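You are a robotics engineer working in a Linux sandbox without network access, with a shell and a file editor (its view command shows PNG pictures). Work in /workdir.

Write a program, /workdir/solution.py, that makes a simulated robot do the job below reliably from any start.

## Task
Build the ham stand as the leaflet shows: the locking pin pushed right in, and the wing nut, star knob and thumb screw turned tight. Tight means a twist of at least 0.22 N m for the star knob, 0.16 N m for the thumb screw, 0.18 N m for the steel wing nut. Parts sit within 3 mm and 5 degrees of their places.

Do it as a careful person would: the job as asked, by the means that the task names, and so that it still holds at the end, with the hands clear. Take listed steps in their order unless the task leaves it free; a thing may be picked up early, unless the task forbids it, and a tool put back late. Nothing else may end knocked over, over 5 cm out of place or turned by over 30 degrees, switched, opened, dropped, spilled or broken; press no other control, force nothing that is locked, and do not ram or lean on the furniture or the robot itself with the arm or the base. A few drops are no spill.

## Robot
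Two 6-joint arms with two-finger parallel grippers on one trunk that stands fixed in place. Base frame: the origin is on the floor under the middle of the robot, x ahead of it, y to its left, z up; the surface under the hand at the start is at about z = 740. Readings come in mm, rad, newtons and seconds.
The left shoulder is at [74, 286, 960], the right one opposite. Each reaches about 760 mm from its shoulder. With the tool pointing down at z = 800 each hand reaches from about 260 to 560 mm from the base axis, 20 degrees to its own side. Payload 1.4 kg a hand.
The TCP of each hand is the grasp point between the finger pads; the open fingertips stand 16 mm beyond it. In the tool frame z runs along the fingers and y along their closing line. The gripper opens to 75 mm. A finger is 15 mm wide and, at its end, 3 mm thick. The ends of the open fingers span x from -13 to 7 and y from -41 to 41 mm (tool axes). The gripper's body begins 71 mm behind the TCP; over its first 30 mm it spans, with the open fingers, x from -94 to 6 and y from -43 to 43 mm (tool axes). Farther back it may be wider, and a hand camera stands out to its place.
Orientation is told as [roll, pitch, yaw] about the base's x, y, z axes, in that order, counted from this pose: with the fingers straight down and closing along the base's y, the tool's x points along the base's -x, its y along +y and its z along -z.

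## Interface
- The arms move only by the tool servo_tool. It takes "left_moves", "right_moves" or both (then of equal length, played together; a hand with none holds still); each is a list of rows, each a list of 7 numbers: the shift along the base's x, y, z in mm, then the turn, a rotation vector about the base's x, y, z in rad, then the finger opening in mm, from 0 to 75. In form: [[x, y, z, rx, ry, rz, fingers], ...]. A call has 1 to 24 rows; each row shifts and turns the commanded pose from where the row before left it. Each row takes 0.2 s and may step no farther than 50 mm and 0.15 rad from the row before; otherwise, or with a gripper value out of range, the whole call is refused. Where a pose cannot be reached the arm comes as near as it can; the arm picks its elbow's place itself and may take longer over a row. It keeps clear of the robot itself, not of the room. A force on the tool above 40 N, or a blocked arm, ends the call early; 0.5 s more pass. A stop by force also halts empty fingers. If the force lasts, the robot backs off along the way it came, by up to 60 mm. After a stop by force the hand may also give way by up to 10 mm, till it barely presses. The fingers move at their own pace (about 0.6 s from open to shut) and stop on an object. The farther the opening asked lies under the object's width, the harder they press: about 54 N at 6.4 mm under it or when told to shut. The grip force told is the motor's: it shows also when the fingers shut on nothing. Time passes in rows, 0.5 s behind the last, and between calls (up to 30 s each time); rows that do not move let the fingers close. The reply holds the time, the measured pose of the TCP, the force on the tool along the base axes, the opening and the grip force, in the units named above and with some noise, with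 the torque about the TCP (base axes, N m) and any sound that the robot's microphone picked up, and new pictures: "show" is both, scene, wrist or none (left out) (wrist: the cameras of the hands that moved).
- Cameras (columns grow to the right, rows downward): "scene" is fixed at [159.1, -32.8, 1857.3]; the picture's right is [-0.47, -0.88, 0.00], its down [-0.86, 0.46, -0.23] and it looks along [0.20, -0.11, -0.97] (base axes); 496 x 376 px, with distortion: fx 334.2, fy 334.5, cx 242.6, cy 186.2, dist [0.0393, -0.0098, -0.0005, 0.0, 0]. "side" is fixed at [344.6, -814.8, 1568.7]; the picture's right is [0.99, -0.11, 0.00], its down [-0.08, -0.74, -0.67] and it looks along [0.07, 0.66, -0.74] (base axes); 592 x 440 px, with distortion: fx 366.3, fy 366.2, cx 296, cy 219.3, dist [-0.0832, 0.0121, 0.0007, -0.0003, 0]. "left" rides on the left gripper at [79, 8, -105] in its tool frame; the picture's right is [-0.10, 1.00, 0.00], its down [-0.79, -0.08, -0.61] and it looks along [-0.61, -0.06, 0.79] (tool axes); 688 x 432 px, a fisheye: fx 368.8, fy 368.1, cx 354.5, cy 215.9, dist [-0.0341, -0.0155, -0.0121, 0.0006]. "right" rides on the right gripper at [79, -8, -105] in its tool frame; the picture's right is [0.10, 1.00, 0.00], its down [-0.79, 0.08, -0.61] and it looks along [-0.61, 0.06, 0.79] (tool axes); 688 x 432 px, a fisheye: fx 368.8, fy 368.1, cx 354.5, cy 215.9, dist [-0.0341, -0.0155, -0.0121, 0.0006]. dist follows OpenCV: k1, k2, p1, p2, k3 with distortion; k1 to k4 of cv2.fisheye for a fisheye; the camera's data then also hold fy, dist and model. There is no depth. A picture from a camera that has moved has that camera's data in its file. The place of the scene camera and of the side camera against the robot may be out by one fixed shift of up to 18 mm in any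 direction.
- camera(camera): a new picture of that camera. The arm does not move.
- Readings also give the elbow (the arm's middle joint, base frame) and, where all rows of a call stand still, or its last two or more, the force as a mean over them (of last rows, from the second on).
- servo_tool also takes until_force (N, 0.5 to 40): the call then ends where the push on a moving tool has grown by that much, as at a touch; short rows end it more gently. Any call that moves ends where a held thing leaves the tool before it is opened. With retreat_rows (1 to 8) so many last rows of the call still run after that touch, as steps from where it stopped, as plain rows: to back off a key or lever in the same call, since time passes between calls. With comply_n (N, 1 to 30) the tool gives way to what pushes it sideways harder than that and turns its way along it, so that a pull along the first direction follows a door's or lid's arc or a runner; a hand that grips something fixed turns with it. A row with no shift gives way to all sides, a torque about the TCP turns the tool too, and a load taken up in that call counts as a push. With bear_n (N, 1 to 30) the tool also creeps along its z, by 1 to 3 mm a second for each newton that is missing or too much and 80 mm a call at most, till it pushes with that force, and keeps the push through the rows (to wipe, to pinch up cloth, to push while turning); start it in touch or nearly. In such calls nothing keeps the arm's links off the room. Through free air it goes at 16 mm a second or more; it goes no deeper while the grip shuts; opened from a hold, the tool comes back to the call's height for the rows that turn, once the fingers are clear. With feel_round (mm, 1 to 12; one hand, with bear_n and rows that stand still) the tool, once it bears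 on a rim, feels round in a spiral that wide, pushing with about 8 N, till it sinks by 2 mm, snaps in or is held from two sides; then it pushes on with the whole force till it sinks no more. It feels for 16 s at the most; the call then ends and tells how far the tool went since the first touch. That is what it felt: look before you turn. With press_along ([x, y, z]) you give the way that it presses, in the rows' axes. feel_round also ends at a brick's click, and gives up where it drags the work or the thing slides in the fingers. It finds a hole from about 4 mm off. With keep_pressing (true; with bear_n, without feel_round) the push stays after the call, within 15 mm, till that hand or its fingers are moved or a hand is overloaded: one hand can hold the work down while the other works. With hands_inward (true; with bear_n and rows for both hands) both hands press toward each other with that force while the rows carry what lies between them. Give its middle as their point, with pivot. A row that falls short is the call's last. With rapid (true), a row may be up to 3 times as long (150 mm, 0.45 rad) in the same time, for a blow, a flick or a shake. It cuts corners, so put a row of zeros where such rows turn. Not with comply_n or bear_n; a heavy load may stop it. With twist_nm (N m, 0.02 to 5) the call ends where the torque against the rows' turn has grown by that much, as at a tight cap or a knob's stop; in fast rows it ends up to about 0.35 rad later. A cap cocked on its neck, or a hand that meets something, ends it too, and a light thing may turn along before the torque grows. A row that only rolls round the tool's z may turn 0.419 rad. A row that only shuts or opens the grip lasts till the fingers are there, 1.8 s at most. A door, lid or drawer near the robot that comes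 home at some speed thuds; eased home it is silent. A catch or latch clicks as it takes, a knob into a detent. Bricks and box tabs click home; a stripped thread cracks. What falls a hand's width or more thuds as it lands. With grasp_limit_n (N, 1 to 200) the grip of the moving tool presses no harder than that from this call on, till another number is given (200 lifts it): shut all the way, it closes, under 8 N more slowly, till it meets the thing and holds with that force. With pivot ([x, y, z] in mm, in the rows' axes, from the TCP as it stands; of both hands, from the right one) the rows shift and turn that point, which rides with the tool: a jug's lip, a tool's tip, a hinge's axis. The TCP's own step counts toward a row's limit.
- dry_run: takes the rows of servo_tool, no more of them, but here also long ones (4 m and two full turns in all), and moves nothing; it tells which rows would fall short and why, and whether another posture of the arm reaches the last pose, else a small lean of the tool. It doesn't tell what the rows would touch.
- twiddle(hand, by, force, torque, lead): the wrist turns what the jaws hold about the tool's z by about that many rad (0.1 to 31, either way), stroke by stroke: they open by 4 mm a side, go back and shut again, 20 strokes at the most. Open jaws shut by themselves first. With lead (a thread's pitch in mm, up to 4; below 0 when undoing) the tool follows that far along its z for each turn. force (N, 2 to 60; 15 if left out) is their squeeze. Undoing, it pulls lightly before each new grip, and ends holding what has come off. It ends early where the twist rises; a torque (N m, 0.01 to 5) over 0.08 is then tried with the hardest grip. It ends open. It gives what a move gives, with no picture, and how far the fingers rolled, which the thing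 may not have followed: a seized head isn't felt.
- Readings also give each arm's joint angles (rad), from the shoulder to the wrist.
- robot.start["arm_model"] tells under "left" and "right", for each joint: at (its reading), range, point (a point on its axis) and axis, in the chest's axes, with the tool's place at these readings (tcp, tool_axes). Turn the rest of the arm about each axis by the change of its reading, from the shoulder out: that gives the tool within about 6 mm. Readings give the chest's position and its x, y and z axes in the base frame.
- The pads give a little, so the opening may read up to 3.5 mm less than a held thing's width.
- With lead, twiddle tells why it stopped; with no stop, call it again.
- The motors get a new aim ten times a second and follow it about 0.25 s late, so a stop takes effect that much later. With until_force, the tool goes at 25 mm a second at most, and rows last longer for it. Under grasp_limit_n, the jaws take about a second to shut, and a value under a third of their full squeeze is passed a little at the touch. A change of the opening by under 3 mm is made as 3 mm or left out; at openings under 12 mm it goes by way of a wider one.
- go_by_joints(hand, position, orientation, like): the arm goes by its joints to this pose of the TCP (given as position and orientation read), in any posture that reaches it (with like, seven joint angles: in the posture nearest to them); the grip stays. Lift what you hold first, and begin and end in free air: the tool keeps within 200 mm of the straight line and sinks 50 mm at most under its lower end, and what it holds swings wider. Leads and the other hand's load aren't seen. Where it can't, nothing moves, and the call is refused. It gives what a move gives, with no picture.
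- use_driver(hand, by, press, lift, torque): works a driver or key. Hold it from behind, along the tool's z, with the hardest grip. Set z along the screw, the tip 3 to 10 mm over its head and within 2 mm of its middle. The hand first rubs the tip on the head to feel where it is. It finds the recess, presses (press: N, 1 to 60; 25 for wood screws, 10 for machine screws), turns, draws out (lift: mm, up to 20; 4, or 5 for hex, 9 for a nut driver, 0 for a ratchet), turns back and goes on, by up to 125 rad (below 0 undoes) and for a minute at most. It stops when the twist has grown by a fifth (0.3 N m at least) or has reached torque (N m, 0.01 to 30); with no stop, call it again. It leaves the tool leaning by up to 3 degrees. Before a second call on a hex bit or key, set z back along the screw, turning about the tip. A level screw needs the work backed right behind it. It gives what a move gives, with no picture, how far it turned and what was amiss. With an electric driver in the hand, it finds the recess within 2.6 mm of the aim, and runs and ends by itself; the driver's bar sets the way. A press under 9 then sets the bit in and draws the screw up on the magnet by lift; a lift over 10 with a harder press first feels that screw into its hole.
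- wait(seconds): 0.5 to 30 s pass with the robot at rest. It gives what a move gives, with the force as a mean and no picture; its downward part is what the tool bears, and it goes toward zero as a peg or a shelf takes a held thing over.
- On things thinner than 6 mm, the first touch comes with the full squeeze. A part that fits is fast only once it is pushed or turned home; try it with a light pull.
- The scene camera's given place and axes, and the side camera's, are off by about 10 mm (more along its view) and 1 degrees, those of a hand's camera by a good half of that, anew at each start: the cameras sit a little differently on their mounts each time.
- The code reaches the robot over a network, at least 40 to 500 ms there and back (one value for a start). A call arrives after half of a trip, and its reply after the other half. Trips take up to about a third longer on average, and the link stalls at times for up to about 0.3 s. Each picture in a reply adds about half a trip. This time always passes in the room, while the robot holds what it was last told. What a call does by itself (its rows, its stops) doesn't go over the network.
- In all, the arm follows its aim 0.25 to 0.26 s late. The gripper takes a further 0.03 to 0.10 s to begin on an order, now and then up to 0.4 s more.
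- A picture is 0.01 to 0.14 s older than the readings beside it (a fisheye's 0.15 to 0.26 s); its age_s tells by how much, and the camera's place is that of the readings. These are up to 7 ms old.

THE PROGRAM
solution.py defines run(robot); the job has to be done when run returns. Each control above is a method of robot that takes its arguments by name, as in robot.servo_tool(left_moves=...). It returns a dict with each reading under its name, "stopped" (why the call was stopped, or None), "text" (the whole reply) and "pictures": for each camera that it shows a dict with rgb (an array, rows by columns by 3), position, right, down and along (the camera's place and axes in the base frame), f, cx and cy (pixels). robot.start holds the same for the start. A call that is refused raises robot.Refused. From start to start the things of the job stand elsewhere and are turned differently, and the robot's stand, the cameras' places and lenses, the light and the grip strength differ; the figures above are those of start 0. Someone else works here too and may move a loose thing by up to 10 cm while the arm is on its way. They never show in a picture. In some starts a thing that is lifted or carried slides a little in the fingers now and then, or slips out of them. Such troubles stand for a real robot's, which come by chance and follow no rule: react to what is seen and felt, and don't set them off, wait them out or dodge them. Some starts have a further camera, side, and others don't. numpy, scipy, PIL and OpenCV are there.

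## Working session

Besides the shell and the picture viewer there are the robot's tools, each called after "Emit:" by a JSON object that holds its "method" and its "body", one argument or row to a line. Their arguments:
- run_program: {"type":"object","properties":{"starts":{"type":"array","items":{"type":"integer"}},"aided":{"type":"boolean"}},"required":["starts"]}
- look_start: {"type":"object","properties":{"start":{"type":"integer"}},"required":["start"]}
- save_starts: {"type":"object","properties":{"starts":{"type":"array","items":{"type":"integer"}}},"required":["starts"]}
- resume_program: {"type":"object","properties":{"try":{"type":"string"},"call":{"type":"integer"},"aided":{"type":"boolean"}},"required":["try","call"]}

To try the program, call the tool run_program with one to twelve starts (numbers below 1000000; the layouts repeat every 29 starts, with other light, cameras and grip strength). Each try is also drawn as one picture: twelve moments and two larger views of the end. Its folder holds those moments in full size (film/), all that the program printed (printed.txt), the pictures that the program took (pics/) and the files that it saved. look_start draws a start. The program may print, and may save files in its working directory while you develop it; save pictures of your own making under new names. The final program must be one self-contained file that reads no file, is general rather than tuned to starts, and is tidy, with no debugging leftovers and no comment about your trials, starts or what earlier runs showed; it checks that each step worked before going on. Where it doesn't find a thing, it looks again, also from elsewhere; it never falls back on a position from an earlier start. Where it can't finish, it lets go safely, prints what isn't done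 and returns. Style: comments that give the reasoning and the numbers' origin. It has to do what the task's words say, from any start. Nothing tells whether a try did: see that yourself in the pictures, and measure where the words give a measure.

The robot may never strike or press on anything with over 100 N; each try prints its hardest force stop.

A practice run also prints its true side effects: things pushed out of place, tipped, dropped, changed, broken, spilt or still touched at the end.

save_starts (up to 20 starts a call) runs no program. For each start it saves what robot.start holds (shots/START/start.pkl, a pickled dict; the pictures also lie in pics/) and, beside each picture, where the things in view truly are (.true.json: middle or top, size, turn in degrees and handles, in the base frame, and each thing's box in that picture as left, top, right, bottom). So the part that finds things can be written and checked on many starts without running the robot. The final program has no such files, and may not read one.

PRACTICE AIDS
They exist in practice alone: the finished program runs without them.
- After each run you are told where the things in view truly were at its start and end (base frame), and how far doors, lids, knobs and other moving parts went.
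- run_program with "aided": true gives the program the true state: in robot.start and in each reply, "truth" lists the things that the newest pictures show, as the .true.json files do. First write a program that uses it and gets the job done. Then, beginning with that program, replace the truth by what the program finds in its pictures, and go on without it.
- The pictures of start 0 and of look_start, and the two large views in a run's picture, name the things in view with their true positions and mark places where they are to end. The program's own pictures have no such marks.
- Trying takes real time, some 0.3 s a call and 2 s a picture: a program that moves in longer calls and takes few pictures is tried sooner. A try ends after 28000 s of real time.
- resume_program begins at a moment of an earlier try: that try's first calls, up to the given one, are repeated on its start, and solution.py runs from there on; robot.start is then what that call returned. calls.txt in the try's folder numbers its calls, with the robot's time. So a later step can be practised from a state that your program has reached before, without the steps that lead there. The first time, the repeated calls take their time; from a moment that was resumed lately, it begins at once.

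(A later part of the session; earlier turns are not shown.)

View /workdir/v/a.png

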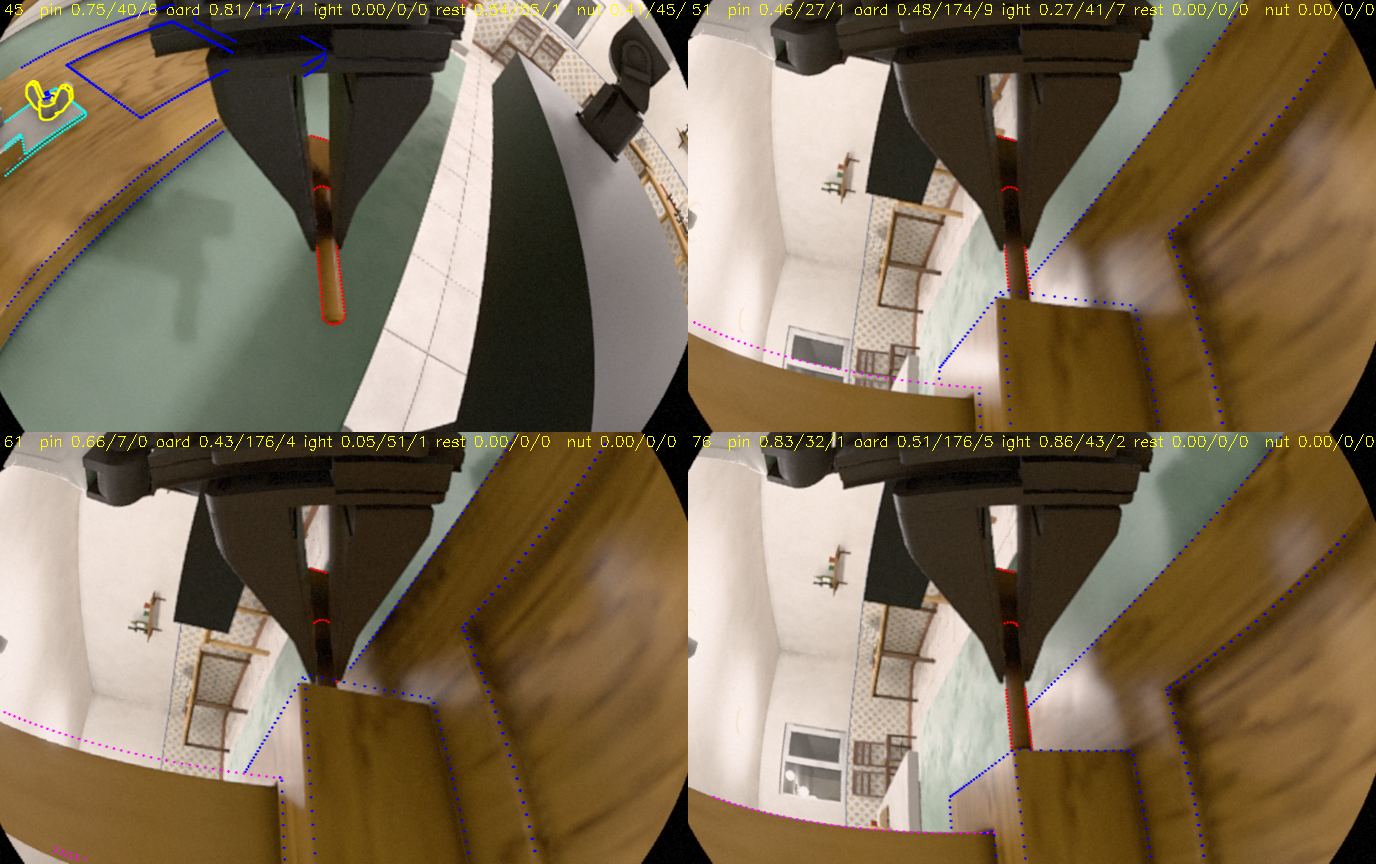

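```bash
cd /workdir && wc -l src/*.py && cat src/a_geometry.py src/b_parts.py
```

```text
  240 src/a_geometry.py
  212 src/b_parts.py
  154 src/c_vision.py
   81 src/d_belief.py
  314 src/e_arm.py
  190 src/f_bench.py
  350 src/g_search.py
  160 src/h_plans.py
  102 src/i_hands.py
  127 src/j_fitting.py
   39 src/k_threads.py
 1969 total
import contextlib
import functools
import itertools

import cv2
import numpy as np
from scipy.linalg import block_diag
from scipy.spatial import ConvexHull
from scipy.spatial.distance import cdist
from scipy.spatial.transform import Rotation


class Trouble(Exception):
    """A step did not work."""


# ------------------------------------------------------------------ geometry
# Lengths are in mm, angles in rad. A pose is a 4 x 4 matrix; a twist is a
# shift followed by a rotation vector.

DEG = np.pi / 180
X, Y, Z = np.eye(3)


def rot(vector):
    """Rotation matrix of a rotation vector."""
    return cv2.Rodrigues(np.asarray(vector, float))[0]


def rotvec(matrix):
    return Rotation.from_matrix(matrix[:3, :3]).as_rotvec()


def pose(place=(0, 0, 0), turn=None):
    out = np.eye(4)
    out[:3, 3] = place
    if turn is not None:
        out[:3, :3] = turn if np.ndim(turn) == 2 else rot(turn)
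    return out


def yawed(angle, place=(0, 0, 0)):
    return pose(place, angle * Z)


def inv(a):
    return np.linalg.inv(a)


def apply(a, points):
    """Moves points by a pose, or by each of a stack of poses."""
    shift = a[..., :3, 3] if a.ndim == 2 else a[..., None, :3, 3]
    return np.asarray(points, float) @ np.swapaxes(a[..., :3, :3], -1, -2) + shift


def from_twist(twist):
    return pose(twist[:3], twist[3:])


def to_twist(a):
    return np.r_[a[:3, 3], rotvec(a)]


def adjoint(a):
    """Carries a small twist from the frame a into the frame that a is given in."""
    out = np.kron(np.eye(2), a[:3, :3])
    out[:3, 3:] = np.cross(a[:3, 3], a[:3, :3].T).T
    return out


def shifted(a, shift):
    """The pose moved along the base's axes."""
    return pose(shift) @ a


def turned(a, point, vector):
    """The pose turned about a point, both given in the base frame."""
    return pose(point, vector) @ pose(-np.asarray(point, float)) @ a


def between(a, b, share):
    """Straight line for the place, even turn for the axes."""
    turn = rot(share * rotvec(b[:3, :3] @ a[:3, :3].T))
    return pose(a[:3, 3] + share * (b[:3, 3] - a[:3, 3]), turn @ a[:3, :3])


def apart(a, b):
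    """Distance and angle between two poses."""
    return norm(a[:3, 3] - b[:3, 3]), norm(rotvec(a[:3, :3].T @ b[:3, :3]))


def norm(vector):
    return float(np.linalg.norm(vector))


def unit(vector):
    return vector / (np.linalg.norm(vector, axis=-1, keepdims=True) + 1e-12)


def wrap(angle, period=2 * np.pi):
    return (angle + period / 2) % period - period / 2


def heading(vector):
    return float(np.arctan2(vector[1], vector[0]))


class Solid:
    """A convex body, the hull of some points, less convex holes.

    A smooth one shows only its silhouette.
    """

    def __init__(self, points, holes=(), smooth=False):
        self.points, self.holes, self.smooth = np.asarray(points, float), holes, smooth
        hull = ConvexHull(self.points)
        first = np.unique(hull.equations.round(4) + 0.0, axis=0, return_index=True)[1]
        self.planes = hull.equations[first]
        self.edges = []
        for i, (corners, neighbours) in enumerate(zip(hull.simplices, hull.neighbors)):
            for k, j in enumerate(neighbours):
                n1, n2 = hull.equations[i, :3], hull.equations[j, :3]
                if i < j and n1 @ n2 < 0.9999:
                    self.edges.append((*np.delete(corners, k), n1, n2))

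    def span(self, eye, rays, grow):
        """Where the rays eye + t * ray enter and leave the hull."""
        height = self.planes[:, :3] @ eye + self.planes[:, 3] - grow
        rate = rays @ self.planes[:, :3].T + 1e-12
        t = -height / rate
        return (np.where(rate < 0, t, 0).max(axis=1).clip(0),
                np.where(rate > 0, t, 1).min(axis=1).clip(max=1))

    def hides(self, eye, rays, grow):
        enter, leave = self.span(eye, rays, grow)
        hit = enter < leave
        for hole in self.holes:
            index = np.flatnonzero(hit)
            a, b = hole.span(eye, rays[index], 0.1)
            hit[index[(a <= enter[index]) & (b >= leave[index])]] = False
        return hit

    def distance(self, points):
        """A lower bound of the distance to the hull; negative inside."""
        return (points @ self.planes[:, :3].T + self.planes[:, 3]).max(axis=-1)

    def gap(self, points):
        """The same, but a point in a hole is outside."""
        return np.max([self.distance(points)] + [-hole.distance(points) for hole in self.holes], axis=0)


class Model:
    """Solids in one frame, with points spread along their edges."""

    def __init__(self, solids, step=2.0):
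        self.solids = solids
        rows = []
        for solid in solids:
            for body in (solid, *solid.holes):
                for i, j, n1, n2 in body.edges:
                    a, b = body.points[i], body.points[j]
                    crease = n1 @ n2 < np.cos(35 * DEG) and not solid.smooth
                    if crease or body is solid:
                        count = max(1, round(norm(b - a) / step))
                        for share in (np.arange(count) + 0.5) / count:
                            rows.append([*(a + share * (b - a)), *unit(b - a), *n1, *n2,
                                         crease, body is not solid, norm(b - a) / count])
        rows = np.array(rows).reshape(-1, 15)
        self.points, self.tangents, self.n1, self.n2 = np.split(rows[:, :12], 4, axis=1)
        self.crease, self.of_hole, self.length = rows[:, 12] > 0, rows[:, 13] > 0, rows[:, 14]
        # Where two solids meet flush, one face of the edge is buried and no edge shows.
        def buried(direction):
            return self.distance(self.points + 0.2 * direction) < 0
        across = unit(self.n1 - self.n2)
        self.seam = (buried(across) | buried(-across)) & ~buried(self.n1 + self.n2) & ~self.of_hole
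        corners = np.vstack([solid.points for solid in solids])
        self.corners = corners[ConvexHull(corners).vertices]
        self.middle = (corners.min(axis=0) + corners.max(axis=0)) / 2
        self.radius = np.linalg.norm(corners - self.middle, axis=1).max()

    def hides(self, eye, points, grow=-0.15):
        hidden = np.zeros(len(points), bool)
        rays = points - eye
        # Only rays that pass through the bounding sphere can be blocked.
        t = (rays @ (self.middle - eye) / (rays ** 2).sum(axis=1)).clip(0, 1)
        near = np.linalg.norm(eye + t[:, None] * rays - self.middle, axis=1) < self.radius + 3
        for solid in self.solids:
            index = np.flatnonzero(near & ~hidden)
            if len(index):
                hidden[index] = solid.hides(eye, rays[index], grow)
        return hidden

    def outline(self, eye):
        """Indices of the edge points that show as an edge from the eye."""
        sight = eye - self.points
        front1, front2 = (self.n1 * sight).sum(axis=1) > 0, (self.n2 * sight).sum(axis=1) > 0
        index = np.flatnonzero((self.of_hole | (front1 != front2) | (self.crease & front1)) & ~self.seam)
        return index[~self.hides(eye, self.points[index])]

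    def distance(self, points):
        return np.min([solid.distance(points) for solid in self.solids], axis=0)

    def gap(self, points):
        return np.min([solid.gap(points) for solid in self.solids], axis=0)


def box(x, y, z):
    return np.array(list(itertools.product(x, y, z)), float)


def rounded(corners, radius):
    """Points of a box, given by its corners, with rounded edges."""
    ways = unit(box((0, 1), (0, 1), (0, 1))[1:])
    return np.vstack([corner + np.sign(corner - corners.mean(axis=0)) * radius * (ways - 1) for corner in corners])


def both(half):
    return -half, half


def lathe(profile, centre=(0, 0), sides=24):
    """Points of a round body along z, from (radius, z) pairs."""
    angles = np.arange(sides) * 2 * np.pi / sides
    return np.array([[centre[0] + r * np.cos(a), centre[1] + r * np.sin(a), z]
                     for r, z in profile for a in angles])


def along_x(points):
    """Lays a body that was built along z along x."""
    return points[:, [2, 0, 1]]


def along_y(points):
    """Lays a body that was built along z along y."""
    return points[:, [0, 2, 1]]


def plate(outline, y):
    """A flat piece from its (x, z) outline and its span in y."""
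    return np.array([[x, side, z] for x, z in outline for side in y], float)


# ------------------------------------------------------------------ the parts
# All sizes were measured on close pictures of the parts, to about 0.3 mm.

TABLE = 740.0
HALF_TURN = yawed(np.pi)
UPRIGHT = np.eye(4)


class Kind:
    """What is known of a part before it is seen.

    rests: the ways it can lie on the table, the last shaky of them too shaky to put it down so;
    perches: the ways it stands in the holder.
    same: turns that leave it as it is; alike: turns that change it little.
    pinches: (middle, closing line, width) of the places to take it by.
    """

    def __init__(self, name, colour, solids, step, rests=(UPRIGHT,), shaky=0, perches=(),
                 same=(), alike=(), pinches=()):
        self.name, self.colour, self.model = name, colour, Model(solids, step)
        self.same, self.alike, self.pinches = [np.eye(4), *same], [np.eye(4), *alike], pinches
        self.rests = [shifted(rest, Z * (TABLE - apply(rest, self.model.corners)[:, 2].min())) for rest in rests]
        self.stands = [rest @ turn for rest in self.rests[:len(rests) - shaky] for turn in self.same
                       if abs(apply(rest @ turn, self.model.corners)[:, 2].min() - TABLE) < 0.1]
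        self.perches = [pose(Z * (TABLE + height)) for height in perches]
        cells = np.unique((self.model.points / 5).round(), axis=0, return_index=True)[1]
        self.skin = self.model.points[cells]


def lying(axis, degrees=90):
    return pose(turn=axis * degrees * DEG)


def mirrored(outline):
    return [(-x, z) for x, z in outline]


def bore(radius, z, centre=(0, 0)):
    return lathe([(radius, z[0]), (radius, z[1])], centre, 16)


def make_board():
    """Origin on the table under its middle, x toward the socket."""
    tray = Solid(box((-25, 95.3), both(46.1), (23.8, 24)))  # only its rim shows
    cross = [Solid(along_y(bore(4.6, (15.3 * side, 34.8 * side), (150, 44.5)))) for side in (-1, 1)]
    mortise = Solid(box((134.7, 165.3), both(15.3), (24, 64)))
    return Kind("board", "wood", [
        Solid(box(both(200), both(80), (6, 24)), [tray]),
        Solid(box((115.2, 184.8), both(34.8), (24, 64)), [mortise, *cross]),
        Solid(lathe([(4, 24), (4, 32), (3, 33)], (-150, 0), 16)),
        Solid(lathe([(3.2, 24), (3.2, 40.5), (1.7, 42)], (-68, 0), 16)),
    ], 3.0, rests=[], perches=[0], alike=[HALF_TURN])


def make_rest():
    """Origin under the peg hole, x along the tail."""
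    solids = [Solid(box((-30, 100), both(20), (0, 3)), [Solid(bore(4.1, (0, 3))), Solid(bore(3.2, (0, 3), (82, 0)))])]
    wing = np.array([(-30, 20, 15), (22.2, 20, 15), (-22, 58.2, 48.2), (14, 58.2, 48.2)])
    for side in (-1, 1):
        solids.append(Solid(box((-30, 51.5), (17 * side, 20 * side), (3, 15.8))))
        solids.append(Solid(np.vstack([wing, wing + (0, -2.1, 2.1)]) * (1, side, 1)))
        solids.append(Solid(lathe([(2.3, 3), (2.3, 17), (0.3, 23)], (18 * side, 0), 10), smooth=True))
    pinches = [((x, 0, 9), Y, 40) for x in (34, 44)]
    pinches += [((-2, 44 * side, 37.3), unit(np.array([0, -33.2 * side, 38.2])), 3) for side in (-1, 1)]
    return Kind("spiked rest", "steel", solids, 2.0, pinches=pinches)


def make_nut():
    """Origin under the hub, wings along x."""
    wing = [(5, 1.3), (11.3, 4), (18, 12.3), (17.2, 18.8), (13.7, 21), (10.3, 20.3), (5, 9.7)]
    return Kind("wing nut", "steel", [
        Solid(lathe([(6.8, 0), (6.6, 10)], sides=20), [Solid(bore(3, (0, 10)))]),
        Solid(plate(wing, both(1.7))), Solid(plate(mirrored(wing), both(1.7))),
    ], 1.0, rests=[lying(X), UPRIGHT], same=[HALF_TURN], pinches=[((0, 0, 15), X, 36)])


def make_upright():
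    """Origin under its foot, the cross hole along y."""
    return Kind("upright", "wood", [
        Solid(np.vstack([box(both(13), both(13), (0,)), box(both(15), both(15), (4, 150))]),
              [Solid(along_y(bore(4.5, both(15), (0, 20.3))))]),
        Solid(np.vstack([box(both(9), both(9), (150, 165.5)), box(both(7), both(7), (169,))])),
        Solid(lathe([(3.5, 169), (3.5, 184), (2.5, 185)], sides=16)),
    ], 2.0, rests=[UPRIGHT, lying(X), lying(Y)], same=[HALF_TURN], alike=[yawed(90 * DEG)],
        pinches=[((0, 0, z), axis, 30) for z in (135, 100, 65) for axis in (X, Y)])


def make_pin():
    """Origin where the shaft leaves the head, the shaft along y."""
    return Kind("locking pin", "wood", [
        Solid(rounded(box(both(10.6), (-25.7, 0), both(10.6)), 2.5), smooth=True),
        Solid(along_y(lathe([(3.7, 0), (3.7, 58.8), (2.2, 60.3)], sides=16)), smooth=True),
    ], 1.5, same=[lying(Y, angle) for angle in (90, 180, 270)],
        pinches=[((0, -13, 0), axis, 21.6) for axis in (X, Z)]
        + [((0, y, 0), rot(roll * DEG * Y) @ X, 7.6) for y in (10, 20) for roll in (-36, -24, 0, 24, 36)])


def make_arm():
    """Origin under the big hole, the small one toward -x."""
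    holes = [Solid(box(both(9.1), both(9.1), (0, 20))), Solid(box((-86.1, -73.9), both(6.1), (0, 20)))]
    return Kind("wooden arm", "wood", [Solid(box((-105, 25), both(20), (0, 20)), holes)], 2.0,
                same=[pose((0, 0, 20), np.pi * X)], alike=[yawed(np.pi, (-80, 0, 0))],
                pinches=[((x, 0, 10), Y, 40) for x in (-20, -45, -90)] + [((x, 0, 10), Z, 20) for x in (-40, -95)])


def make_knob():
    """Origin under the hub. Its lobes are rounded, so only their silhouette counts."""
    lobe = np.array([[r * np.cos(a * DEG), side * r * np.sin(a * DEG), 0]
                     for r, a in ((19.9, 4), (18.8, 12), (16.3, 32)) for side in (-1, 1)] + [[-3, 0, 0]])
    lobe = np.vstack([lobe + 9.5 * Z, lobe + 19.4 * Z, 0.75 * lobe + 23 * Z])
    turns = [yawed(angle * DEG) for angle in range(0, 360, 60)]
    solids = [Solid(lathe([(14.3, 0), (14.3, 9.5)]), smooth=True)]
    solids += [Solid(apply(turn, lobe), smooth=True) for turn in turns]
    return Kind("star knob", "dark", solids, 1.5, same=turns[1:], alike=[yawed(30 * DEG)],
                pinches=[((0, 0, 14), turn[:3, 1], 35) for turn in turns[:3]])


def make_ring():
    """Origin on top of the square peg, the ring's axis along x."""
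    def hoop(radius):
        return along_x(lathe([(radius, -11), (radius, 11)], (0, 42), 48))
    band = [((0, 33.7 * np.sin(a), 42 + 33.7 * np.cos(a)), X, 22) for a in np.array([0, 50, -50, 90, -90]) * DEG]
    return Kind("hoof ring", "steel", [
        Solid(hoop(35.5), [Solid(hoop(32))]),
        Solid(box(both(11), both(9.4), (74, 86)), [Solid(bore(3.8, (76, 86)))]),
        Solid(box(both(11), both(11), (0, 8.3))),
        Solid(box(both(6), both(6), (-19, 0))),
    ], 2.0, rests=[lying(Y)], perches=[45], same=[HALF_TURN], pinches=[*band, ((0, 0, 81), Y, 18.8)])


def make_screw():
    """Origin at the tip, the paddle along x."""
    paddle = [(8.4, 44), (17, 52), (17, 60.7), (15.5, 63.3), (12, 65)]
    return Kind("thumb screw", "steel", [
        Solid(lathe([(2.9, 0), (3.65, 1), (3.65, 38)], sides=16)),
        Solid(lathe([(8.1, 38), (8.1, 44)], sides=20)),
        Solid(plate(paddle + mirrored(paddle), both(2.2))),
    ], 1.2, rests=[lying(X), UPRIGHT], shaky=1, perches=[7], same=[HALF_TURN],
        pinches=[((0, 0, 56), X, 34), ((0, 0, 56), Y, 4.4), ((0, 0, 29), X, 7.3), ((0, 0, 18), X, 7.3)])


def make_holder():
    holes = [Solid(box((-81, -49), both(16), (5, 45))), Solid(bore(4.4, (7, 45), (70, 0)))]
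    return Kind("holder", "wood", [Solid(box(both(95), both(40), (0, 45)), holes)], 3.0, alike=[HALF_TURN])


def make_leaflet():
    """Origin under the middle of its lower edge; it leans back along y. Made 12 mm too big, as it is only kept clear of."""
    foot, top = box(both(222), (-12, 205), (0, 8)), box(both(222), (180, 205), (275,))
    return Kind("leaflet", "steel", [Solid(np.vstack([foot, top]))], 8.0)


BOARD, REST, NUT, POST, PIN = make_board(), make_rest(), make_nut(), make_upright(), make_pin()
ARM, KNOB, RING, SCREW = make_arm(), make_knob(), make_ring(), make_screw()
HOLDER, LEAFLET = make_holder(), make_leaflet()

# ------------------------------------------------------------------ the hand
# A finger, measured on its silhouette: at each z of the tool its back edge
# and its thickness. Its front edge is straight, at x = 7, and its inner face
# draws back by 3 mm from tip to root.

FINGER_Z = np.array([16, 4.4, -10.2, -52.2])
FINGER_BACK = np.array([-3.4, -16.7, -29, -63.6])
FINGER_THICK = np.array([2.5, 4.4, 6.4, 21.5])


def finger_faces(z):
    """y of the inner and the outer face of a shut finger."""
    inner = 3.07 * (16 - z) / 70 - 0.15
    return inner, inner + np.interp(-z, -FINGER_Z, FINGER_THICK)


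@functools.lru_cache(maxsize=None)
def fingers(opening):
    solids = []
    for side in (-1, 1):
        levels = [box((back, 6.9), side * (opening / 2 + np.array(finger_faces(z))), (z,))
                  for z, back in zip(FINGER_Z, FINGER_BACK)]
        solids += [Solid(np.vstack(levels[:3]), smooth=True), Solid(np.vstack(levels[2:]), smooth=True)]
    return Model(solids)


PALM = Model([Solid(box((-94, 9), both(66), (-100, -50)))], 50)


@functools.lru_cache(maxsize=None)
def hand_body(opening):
    """The hand as an obstacle to the other one: fingers, their roots, palm and motors, camera."""
    return Model([*fingers(opening).solids, Solid(box((-97, 9), both(max(opening / 2 + 26, 46)), (-100, -48))),
                  Solid(lathe([(34, -100), (34, -200)], (-44, 0), 8)), Solid(box((-15, 103), both(25), (-130, -96)))], 50)


@functools.lru_cache(maxsize=None)
def hand_balls(opening):
    """Balls (x, y, z, radius) that cover the hand, finest at the fingertips."""
    balls = []
    for z in (16, 12, 8, 3, -3, -10, -20, -30, -41):
        back = np.interp(-z, -FINGER_Z, FINGER_BACK)
        for x in np.linspace(back, 7, int((7 - back) / (5 if z > -12 else 12)) + 2):
            balls += [(x, side * (opening / 2 + y), z, 0) for y in finger_faces(z) for side in (-1, 1)]
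    balls += [(x, side * (opening / 2 + y), -57, 8)                    # the fingers' roots
              for x in np.linspace(-87, 0, 7) for y in (10, 17) for side in (-1, 1)]
    balls += [(x, y, -80, 17) for x in (-78, -55, -33, -10) for y in (-28, 0, 28)]
    balls += [(-44, 0, z, 32) for z in (-115, -145)]                   # the motors
    balls += [(x, 0, -121, 7) for x in (0, 20, 40, 60)]                # the camera's rod
    balls += [(86, y, -113, 17) for y in (-8, 8)]                      # the camera
    balls = np.array(balls)
    # The hand's turn is less sure than its place, so the balls grow toward the wrist.
    balls[:, 3] += 0.03 * (16 - balls[:, 2])
    return balls
```

```bash
cd /workdir && cat src/c_vision.py src/d_belief.py
```

```text
# ------------------------------------------------------------------ pictures

class View:
    """A hand camera's picture with its fisheye lens. The camera's frame is right, down, along."""

    def __init__(self, picture):
        self.rgb = np.asarray(picture["rgb"])
        self.size = np.array(self.rgb.shape[1::-1])
        self.focal = np.array([picture["f"], picture["fy"]])
        self.centre = np.array([picture["cx"], picture["cy"]])
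        self.dist = np.asarray(picture["dist"], float)
        axes = np.column_stack([picture[name] for name in ("right", "down", "along")])
        self.told = pose(picture["position"], Rotation.from_matrix(axes).as_matrix())
        # In logarithms a shadow shifts the first channel only, and a colour
        # cast adds a constant; the 12 keeps the grain of dark parts small.
        r, g, b = np.moveaxis(np.log(self.rgb.astype(np.float32) + 12), 2, 0)
        self.channels = cv2.GaussianBlur(np.dstack([(r + g + b) / 3, r - g, g - b]), (0, 0), 0.6)

    def project(self, points):
        x, y, z = np.moveaxis(points, -1, 0)
        k, radius = self.dist, np.hypot(x, y) + 1e-9
        angle = np.arctan2(radius, z)
        a2 = np.minimum(angle, 1.15) ** 2
        scale = angle * (1 + a2 * (k[0] + a2 * (k[1] + a2 * (k[2] + a2 * k[3])))) / radius
        return np.stack([x * scale, y * scale], axis=-1) * self.focal + self.centre

    def inside(self, pixels, margin=4):
        # The lens's circle ends about 355 px from the middle.
        return (((pixels > margin) & (pixels < self.size - 1 - margin)).all(axis=-1)
                & (np.linalg.norm(pixels - self.centre, axis=-1) < 345))


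def sample(image, pixels):
    pixels = pixels.astype(np.float32)
    return cv2.remap(image, pixels[..., 0], pixels[..., 1], cv2.INTER_LINEAR,
                     borderMode=cv2.BORDER_REPLICATE)


class Edges:
    """A model's visible edges in one view, and the picture's contrast across them."""

    STEP = 0.5  # px between samples across an edge

    def __init__(self, view, model, seen, others, reach):
        eye = inv(seen)[:3, 3]
        index = model.outline(eye)
        points = apply(seen, model.points[index])
        keep = view.inside(view.project(points))
        for other, other_seen, grow in others:
            back = inv(other_seen)
            keep[keep] = ~other.hides(back[:3, 3], apply(back, points[keep]), grow)
        self.index, points = index[keep], points[keep]
        self.view, self.points = view, model.points[self.index]
        self.pixels = view.project(points)
        along = view.project(points + 0.1 * model.tangents[self.index] @ seen[:3, :3].T) - self.pixels
        # A point stands for as many pixels of edge as it covers, up to the
        # 5 px over which its contrast is averaged.
        self.weight = np.minimum(10 * np.linalg.norm(along, axis=1) * model.length[self.index], 5) / 5
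        along = unit(along)
        self.normals = along @ [[0, 1], [-1, 0]]
        self.offsets = np.arange(-reach - 2, reach + 2.1, self.STEP)
        self.contrast = np.zeros((len(points), len(self.offsets)), np.float32)
        if len(points):
            line = self.pixels[:, None] + self.offsets[:, None] * self.normals[:, None]
            colour = sum(sample(view.channels, line + s * along[:, None]) for s in (-2, -1, 0, 1, 2)) / 5
            step = (colour[:, 4:] - colour[:, :-4]) * np.float32([1, 2.5, 1.5])
            self.contrast[:, 2:-2] = np.linalg.norm(step, axis=2)

    def shift(self, seen):
        """How far each point moves across its edge when the model is seen at this pose."""
        return ((self.view.project(apply(seen, self.points)) - self.pixels) * self.normals).sum(axis=1)


def peaks(contrast, offsets):
    """Offsets and strengths (0 to 1) of the contrast's maxima along each line."""
    a, b, c = contrast[:, :-2], contrast[:, 1:-1], contrast[:, 2:]
    top = (b > a) & (b >= c)
    place = offsets[1:-1] + Edges.STEP * 0.5 * (a - c) / np.minimum(a - 2 * b + c, -1e-6) * top
    # Grain and wood figure give steps of about 0.05; true edges mostly over 0.15.
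    return place, np.where(top, b ** 2 / (b ** 2 + 0.12 ** 2), 0)


def search(slopes, place, strength, weight, mean, reach, rng):
    """The state, in units of its prior, that lays the most points on edges."""
    grid = np.arange(-reach, reach + 0.1, 0.5)
    hits = np.zeros((len(place), len(grid)), np.float32)
    rows, columns = np.nonzero(strength)
    cells = np.round((place[rows, columns] + reach) * 2).astype(int).clip(0, len(grid) - 1)
    hits[rows, cells] = strength[rows, columns]
    hits[:, [0, -1]] = 0
    some = rng.permutation(len(place))[:250]
    hits, slopes, weight = hits[some], slopes[some], weight[some] * len(place) / len(some)
    states, spread = mean[None], 1.0
    for width in np.geomspace(max(reach / 8, 1), 0.8, 5):
        field = hits
        for k in range(1, int(4 * width) + 1):
            near = cv2.dilate(hits, np.ones((1, 2 * k + 1), np.uint8))
            field = np.maximum(field, near * np.float32(np.exp(-0.5 * (k / 2 / width) ** 2)))
        steps = rng.standard_normal((800, len(mean))) * spread
        if len(states) > 1:
            # Stay within a few widths in the picture, but roam where the picture says little.
            values, axes = np.linalg.eigh(slopes.T @ slopes / len(slopes))
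            steps = steps * np.minimum(1, 1.2 * width / spread / np.sqrt(values.clip(1e-9))) @ axes.T
        states = np.vstack([states, states[rng.integers(len(states), size=len(steps))] + steps])
        cells = (np.float32(2 * states) @ np.float32(slopes.T) + (2 * reach + 0.5)).clip(0, len(grid) - 1).astype(np.int32)
        score = field.ravel()[cells + np.arange(len(slopes), dtype=np.int32) * len(grid)] @ weight - 1.0 * ((states - mean) ** 2).sum(axis=1)
        states, spread = states[np.argsort(-score)[:25]], spread * 0.7
    return states[0]


class Fit:
    """Fits a model's pose in one view to the edges, starting from a guess.

    prior is the covariance of the guess, as a twist in the model's frame;
    others lists what may hide the model, as (model, pose in the camera, margin).
    """

    def __init__(self, view, model, guess, prior, others):
        root = np.linalg.cholesky(prior)
        state, rng = np.zeros(6), np.random.default_rng(0)
        self.twist, self.covariance, self.seen = np.zeros(6), prior, guess
        self.count = self.score = self.support = self.evidence = self.surprise = 0.0
        # The search reaches three times as far as the guess is unsure.
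        corners = [view.project(apply(guess @ from_twist(0.1 * axis), model.corners)) for axis in (0 * root[0], *root.T)]
        spread = 10 * np.median(np.sqrt(((corners[1:] - corners[0]) ** 2).sum(axis=(0, 2))))
        reaches = [reach for reach in (min(round(2.5 * spread), 45), 10) if 6 < reach <= 2.5 * spread + 1]
        for stage, reach in enumerate(reaches + [5, 4]):
            edges = Edges(view, model, guess @ from_twist(root @ state), others, reach)
            if edges.weight.sum() < 3:
                return
            slopes = np.column_stack([100 * edges.shift(guess @ from_twist(root @ (state + 0.01 * axis)))
                                      for axis in np.eye(6)])
            place, strength = peaks(edges.contrast, edges.offsets)
            step = np.zeros(6)
            if stage < max(len(reaches), 1) and spread > 1:
                step = search(slopes, place, strength, edges.weight, -state, reach, rng)
            for width in (1.5, 1.2, 1.0, 0.8, 0.7, 0.6, 0.6, 0.6):
                miss = place - (slopes @ step)[:, None]
                chance = strength * np.exp(-0.5 * (miss / width) ** 2)
                total = chance.sum(axis=1)
                miss = (chance * miss).sum(axis=1) / (total + 1e-9)
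                # Neighbouring points share their errors, so each counts as 1 px of noise.
                trust = edges.weight * total ** 2 / (total + 0.1) / np.maximum(total, 0.5)
                information = slopes.T @ (slopes * trust[:, None]) + np.eye(6)
                step = step + np.linalg.solve(information, slopes.T @ (trust * miss) - state - step)
            state = state + step
        self.twist, self.covariance = root @ state, root @ np.linalg.inv(information) @ root.T
        self.seen, self.surprise = guess @ from_twist(self.twist), float(state @ state)
        self.count, self.score = float(edges.weight.sum()), float(edges.weight @ chance.max(axis=1))
        self.support = self.score / self.count
        # A wrong pose still finds edges under about a third of its points.
        self.evidence = self.score - 0.35 * self.count - 0.5 * self.surprise


# ------------------------------------------------------------------ what is believed
# The arms' errors, the cameras' mounts and the poses of all things share one
# Kalman filter, so that a picture of one thing also corrects the rest.

class Belief:
    def __init__(self):
        self.covariance, self.members = np.zeros((0, 0)), []

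    def join(self, member, sigma):
        start = len(self.covariance)
        self.covariance = block_diag(self.covariance, np.diag(np.square(sigma)))
        self.members.append(member)
        return slice(start, len(self.covariance))

    def predict(self, slopes):
        return slopes @ self.covariance @ slopes.T

    def learn(self, slopes, prior, mean, covariance):
        """A quantity that depends on the state went from (0, prior) to (mean, covariance)."""
        gain = np.linalg.solve(prior, slopes @ self.covariance).T
        self.covariance -= gain @ (prior - covariance) @ gain.T
        self.covariance = (self.covariance + self.covariance.T) / 2
        for member in self.members:
            member.correct((gain @ mean)[member.slot])

    def fade(self, slot, keep, noise):
        """Scales some errors by keep and adds noise (a covariance) to them."""
        self.covariance[slot] *= np.reshape(keep, (-1, 1))
        self.covariance[:, slot] *= keep
        self.covariance[slot, slot] += noise


class Frame:
    """An uncertain pose, given in its parent's frame (None: the base frame)."""

    def __init__(self, belief, parent, local, sigma):
        self.belief, self.parent, self.local = belief, parent, local
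        self.slot = belief.join(self, sigma)

    @property
    def pose(self):
        return self.parent.pose @ self.local if self.parent else self.local

    def slopes(self):
        """How the state's errors move this frame, as a twist in its own axes."""
        out = np.zeros((6, len(self.belief.covariance)))
        out[:, self.slot] = np.eye(6)
        return out + adjoint(inv(self.local)) @ self.parent.slopes() if self.parent else out

    def slopes_in(self, other):
        return self.slopes() - adjoint(inv(self.pose) @ other.pose) @ other.slopes()

    def correct(self, step):
        self.local = self.local @ from_twist(step)

    def blur(self, sigma, about=None, keep=1.0):
        """Makes the pose less sure, by a spread that is given in the frame about."""
        root = np.diag(sigma) if about is None else adjoint(inv(self.pose) @ about) * sigma
        self.belief.fade(self.slot, keep, root @ root.T)

    def put(self, parent, where, sigma, about=None):
        """Forgets the old pose; where is given in the base frame."""
        self.parent, self.local = parent, inv(parent.pose) @ where if parent else where
        self.blur(sigma, about, keep=0.0)


class Thing(Frame):
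    def __init__(self, table, kind):
        super().__init__(table.belief, table, np.eye(4), np.ones(6))
        self.table, self.kind, self.model = table, kind, kind.model

    @property
    def middle(self):
        return apply(self.pose, self.model.middle)

    def lay(self, where, shift, turn):
        """It lies on the table, so its height is known; a small thing may lie askew, a big one can't."""
        tilt = min(40 / self.model.radius ** 2, 0.06)
        self.put(self.table, where, [shift, shift, 0.5, tilt, tilt, turn], pose(apply(where, self.model.middle)))
```

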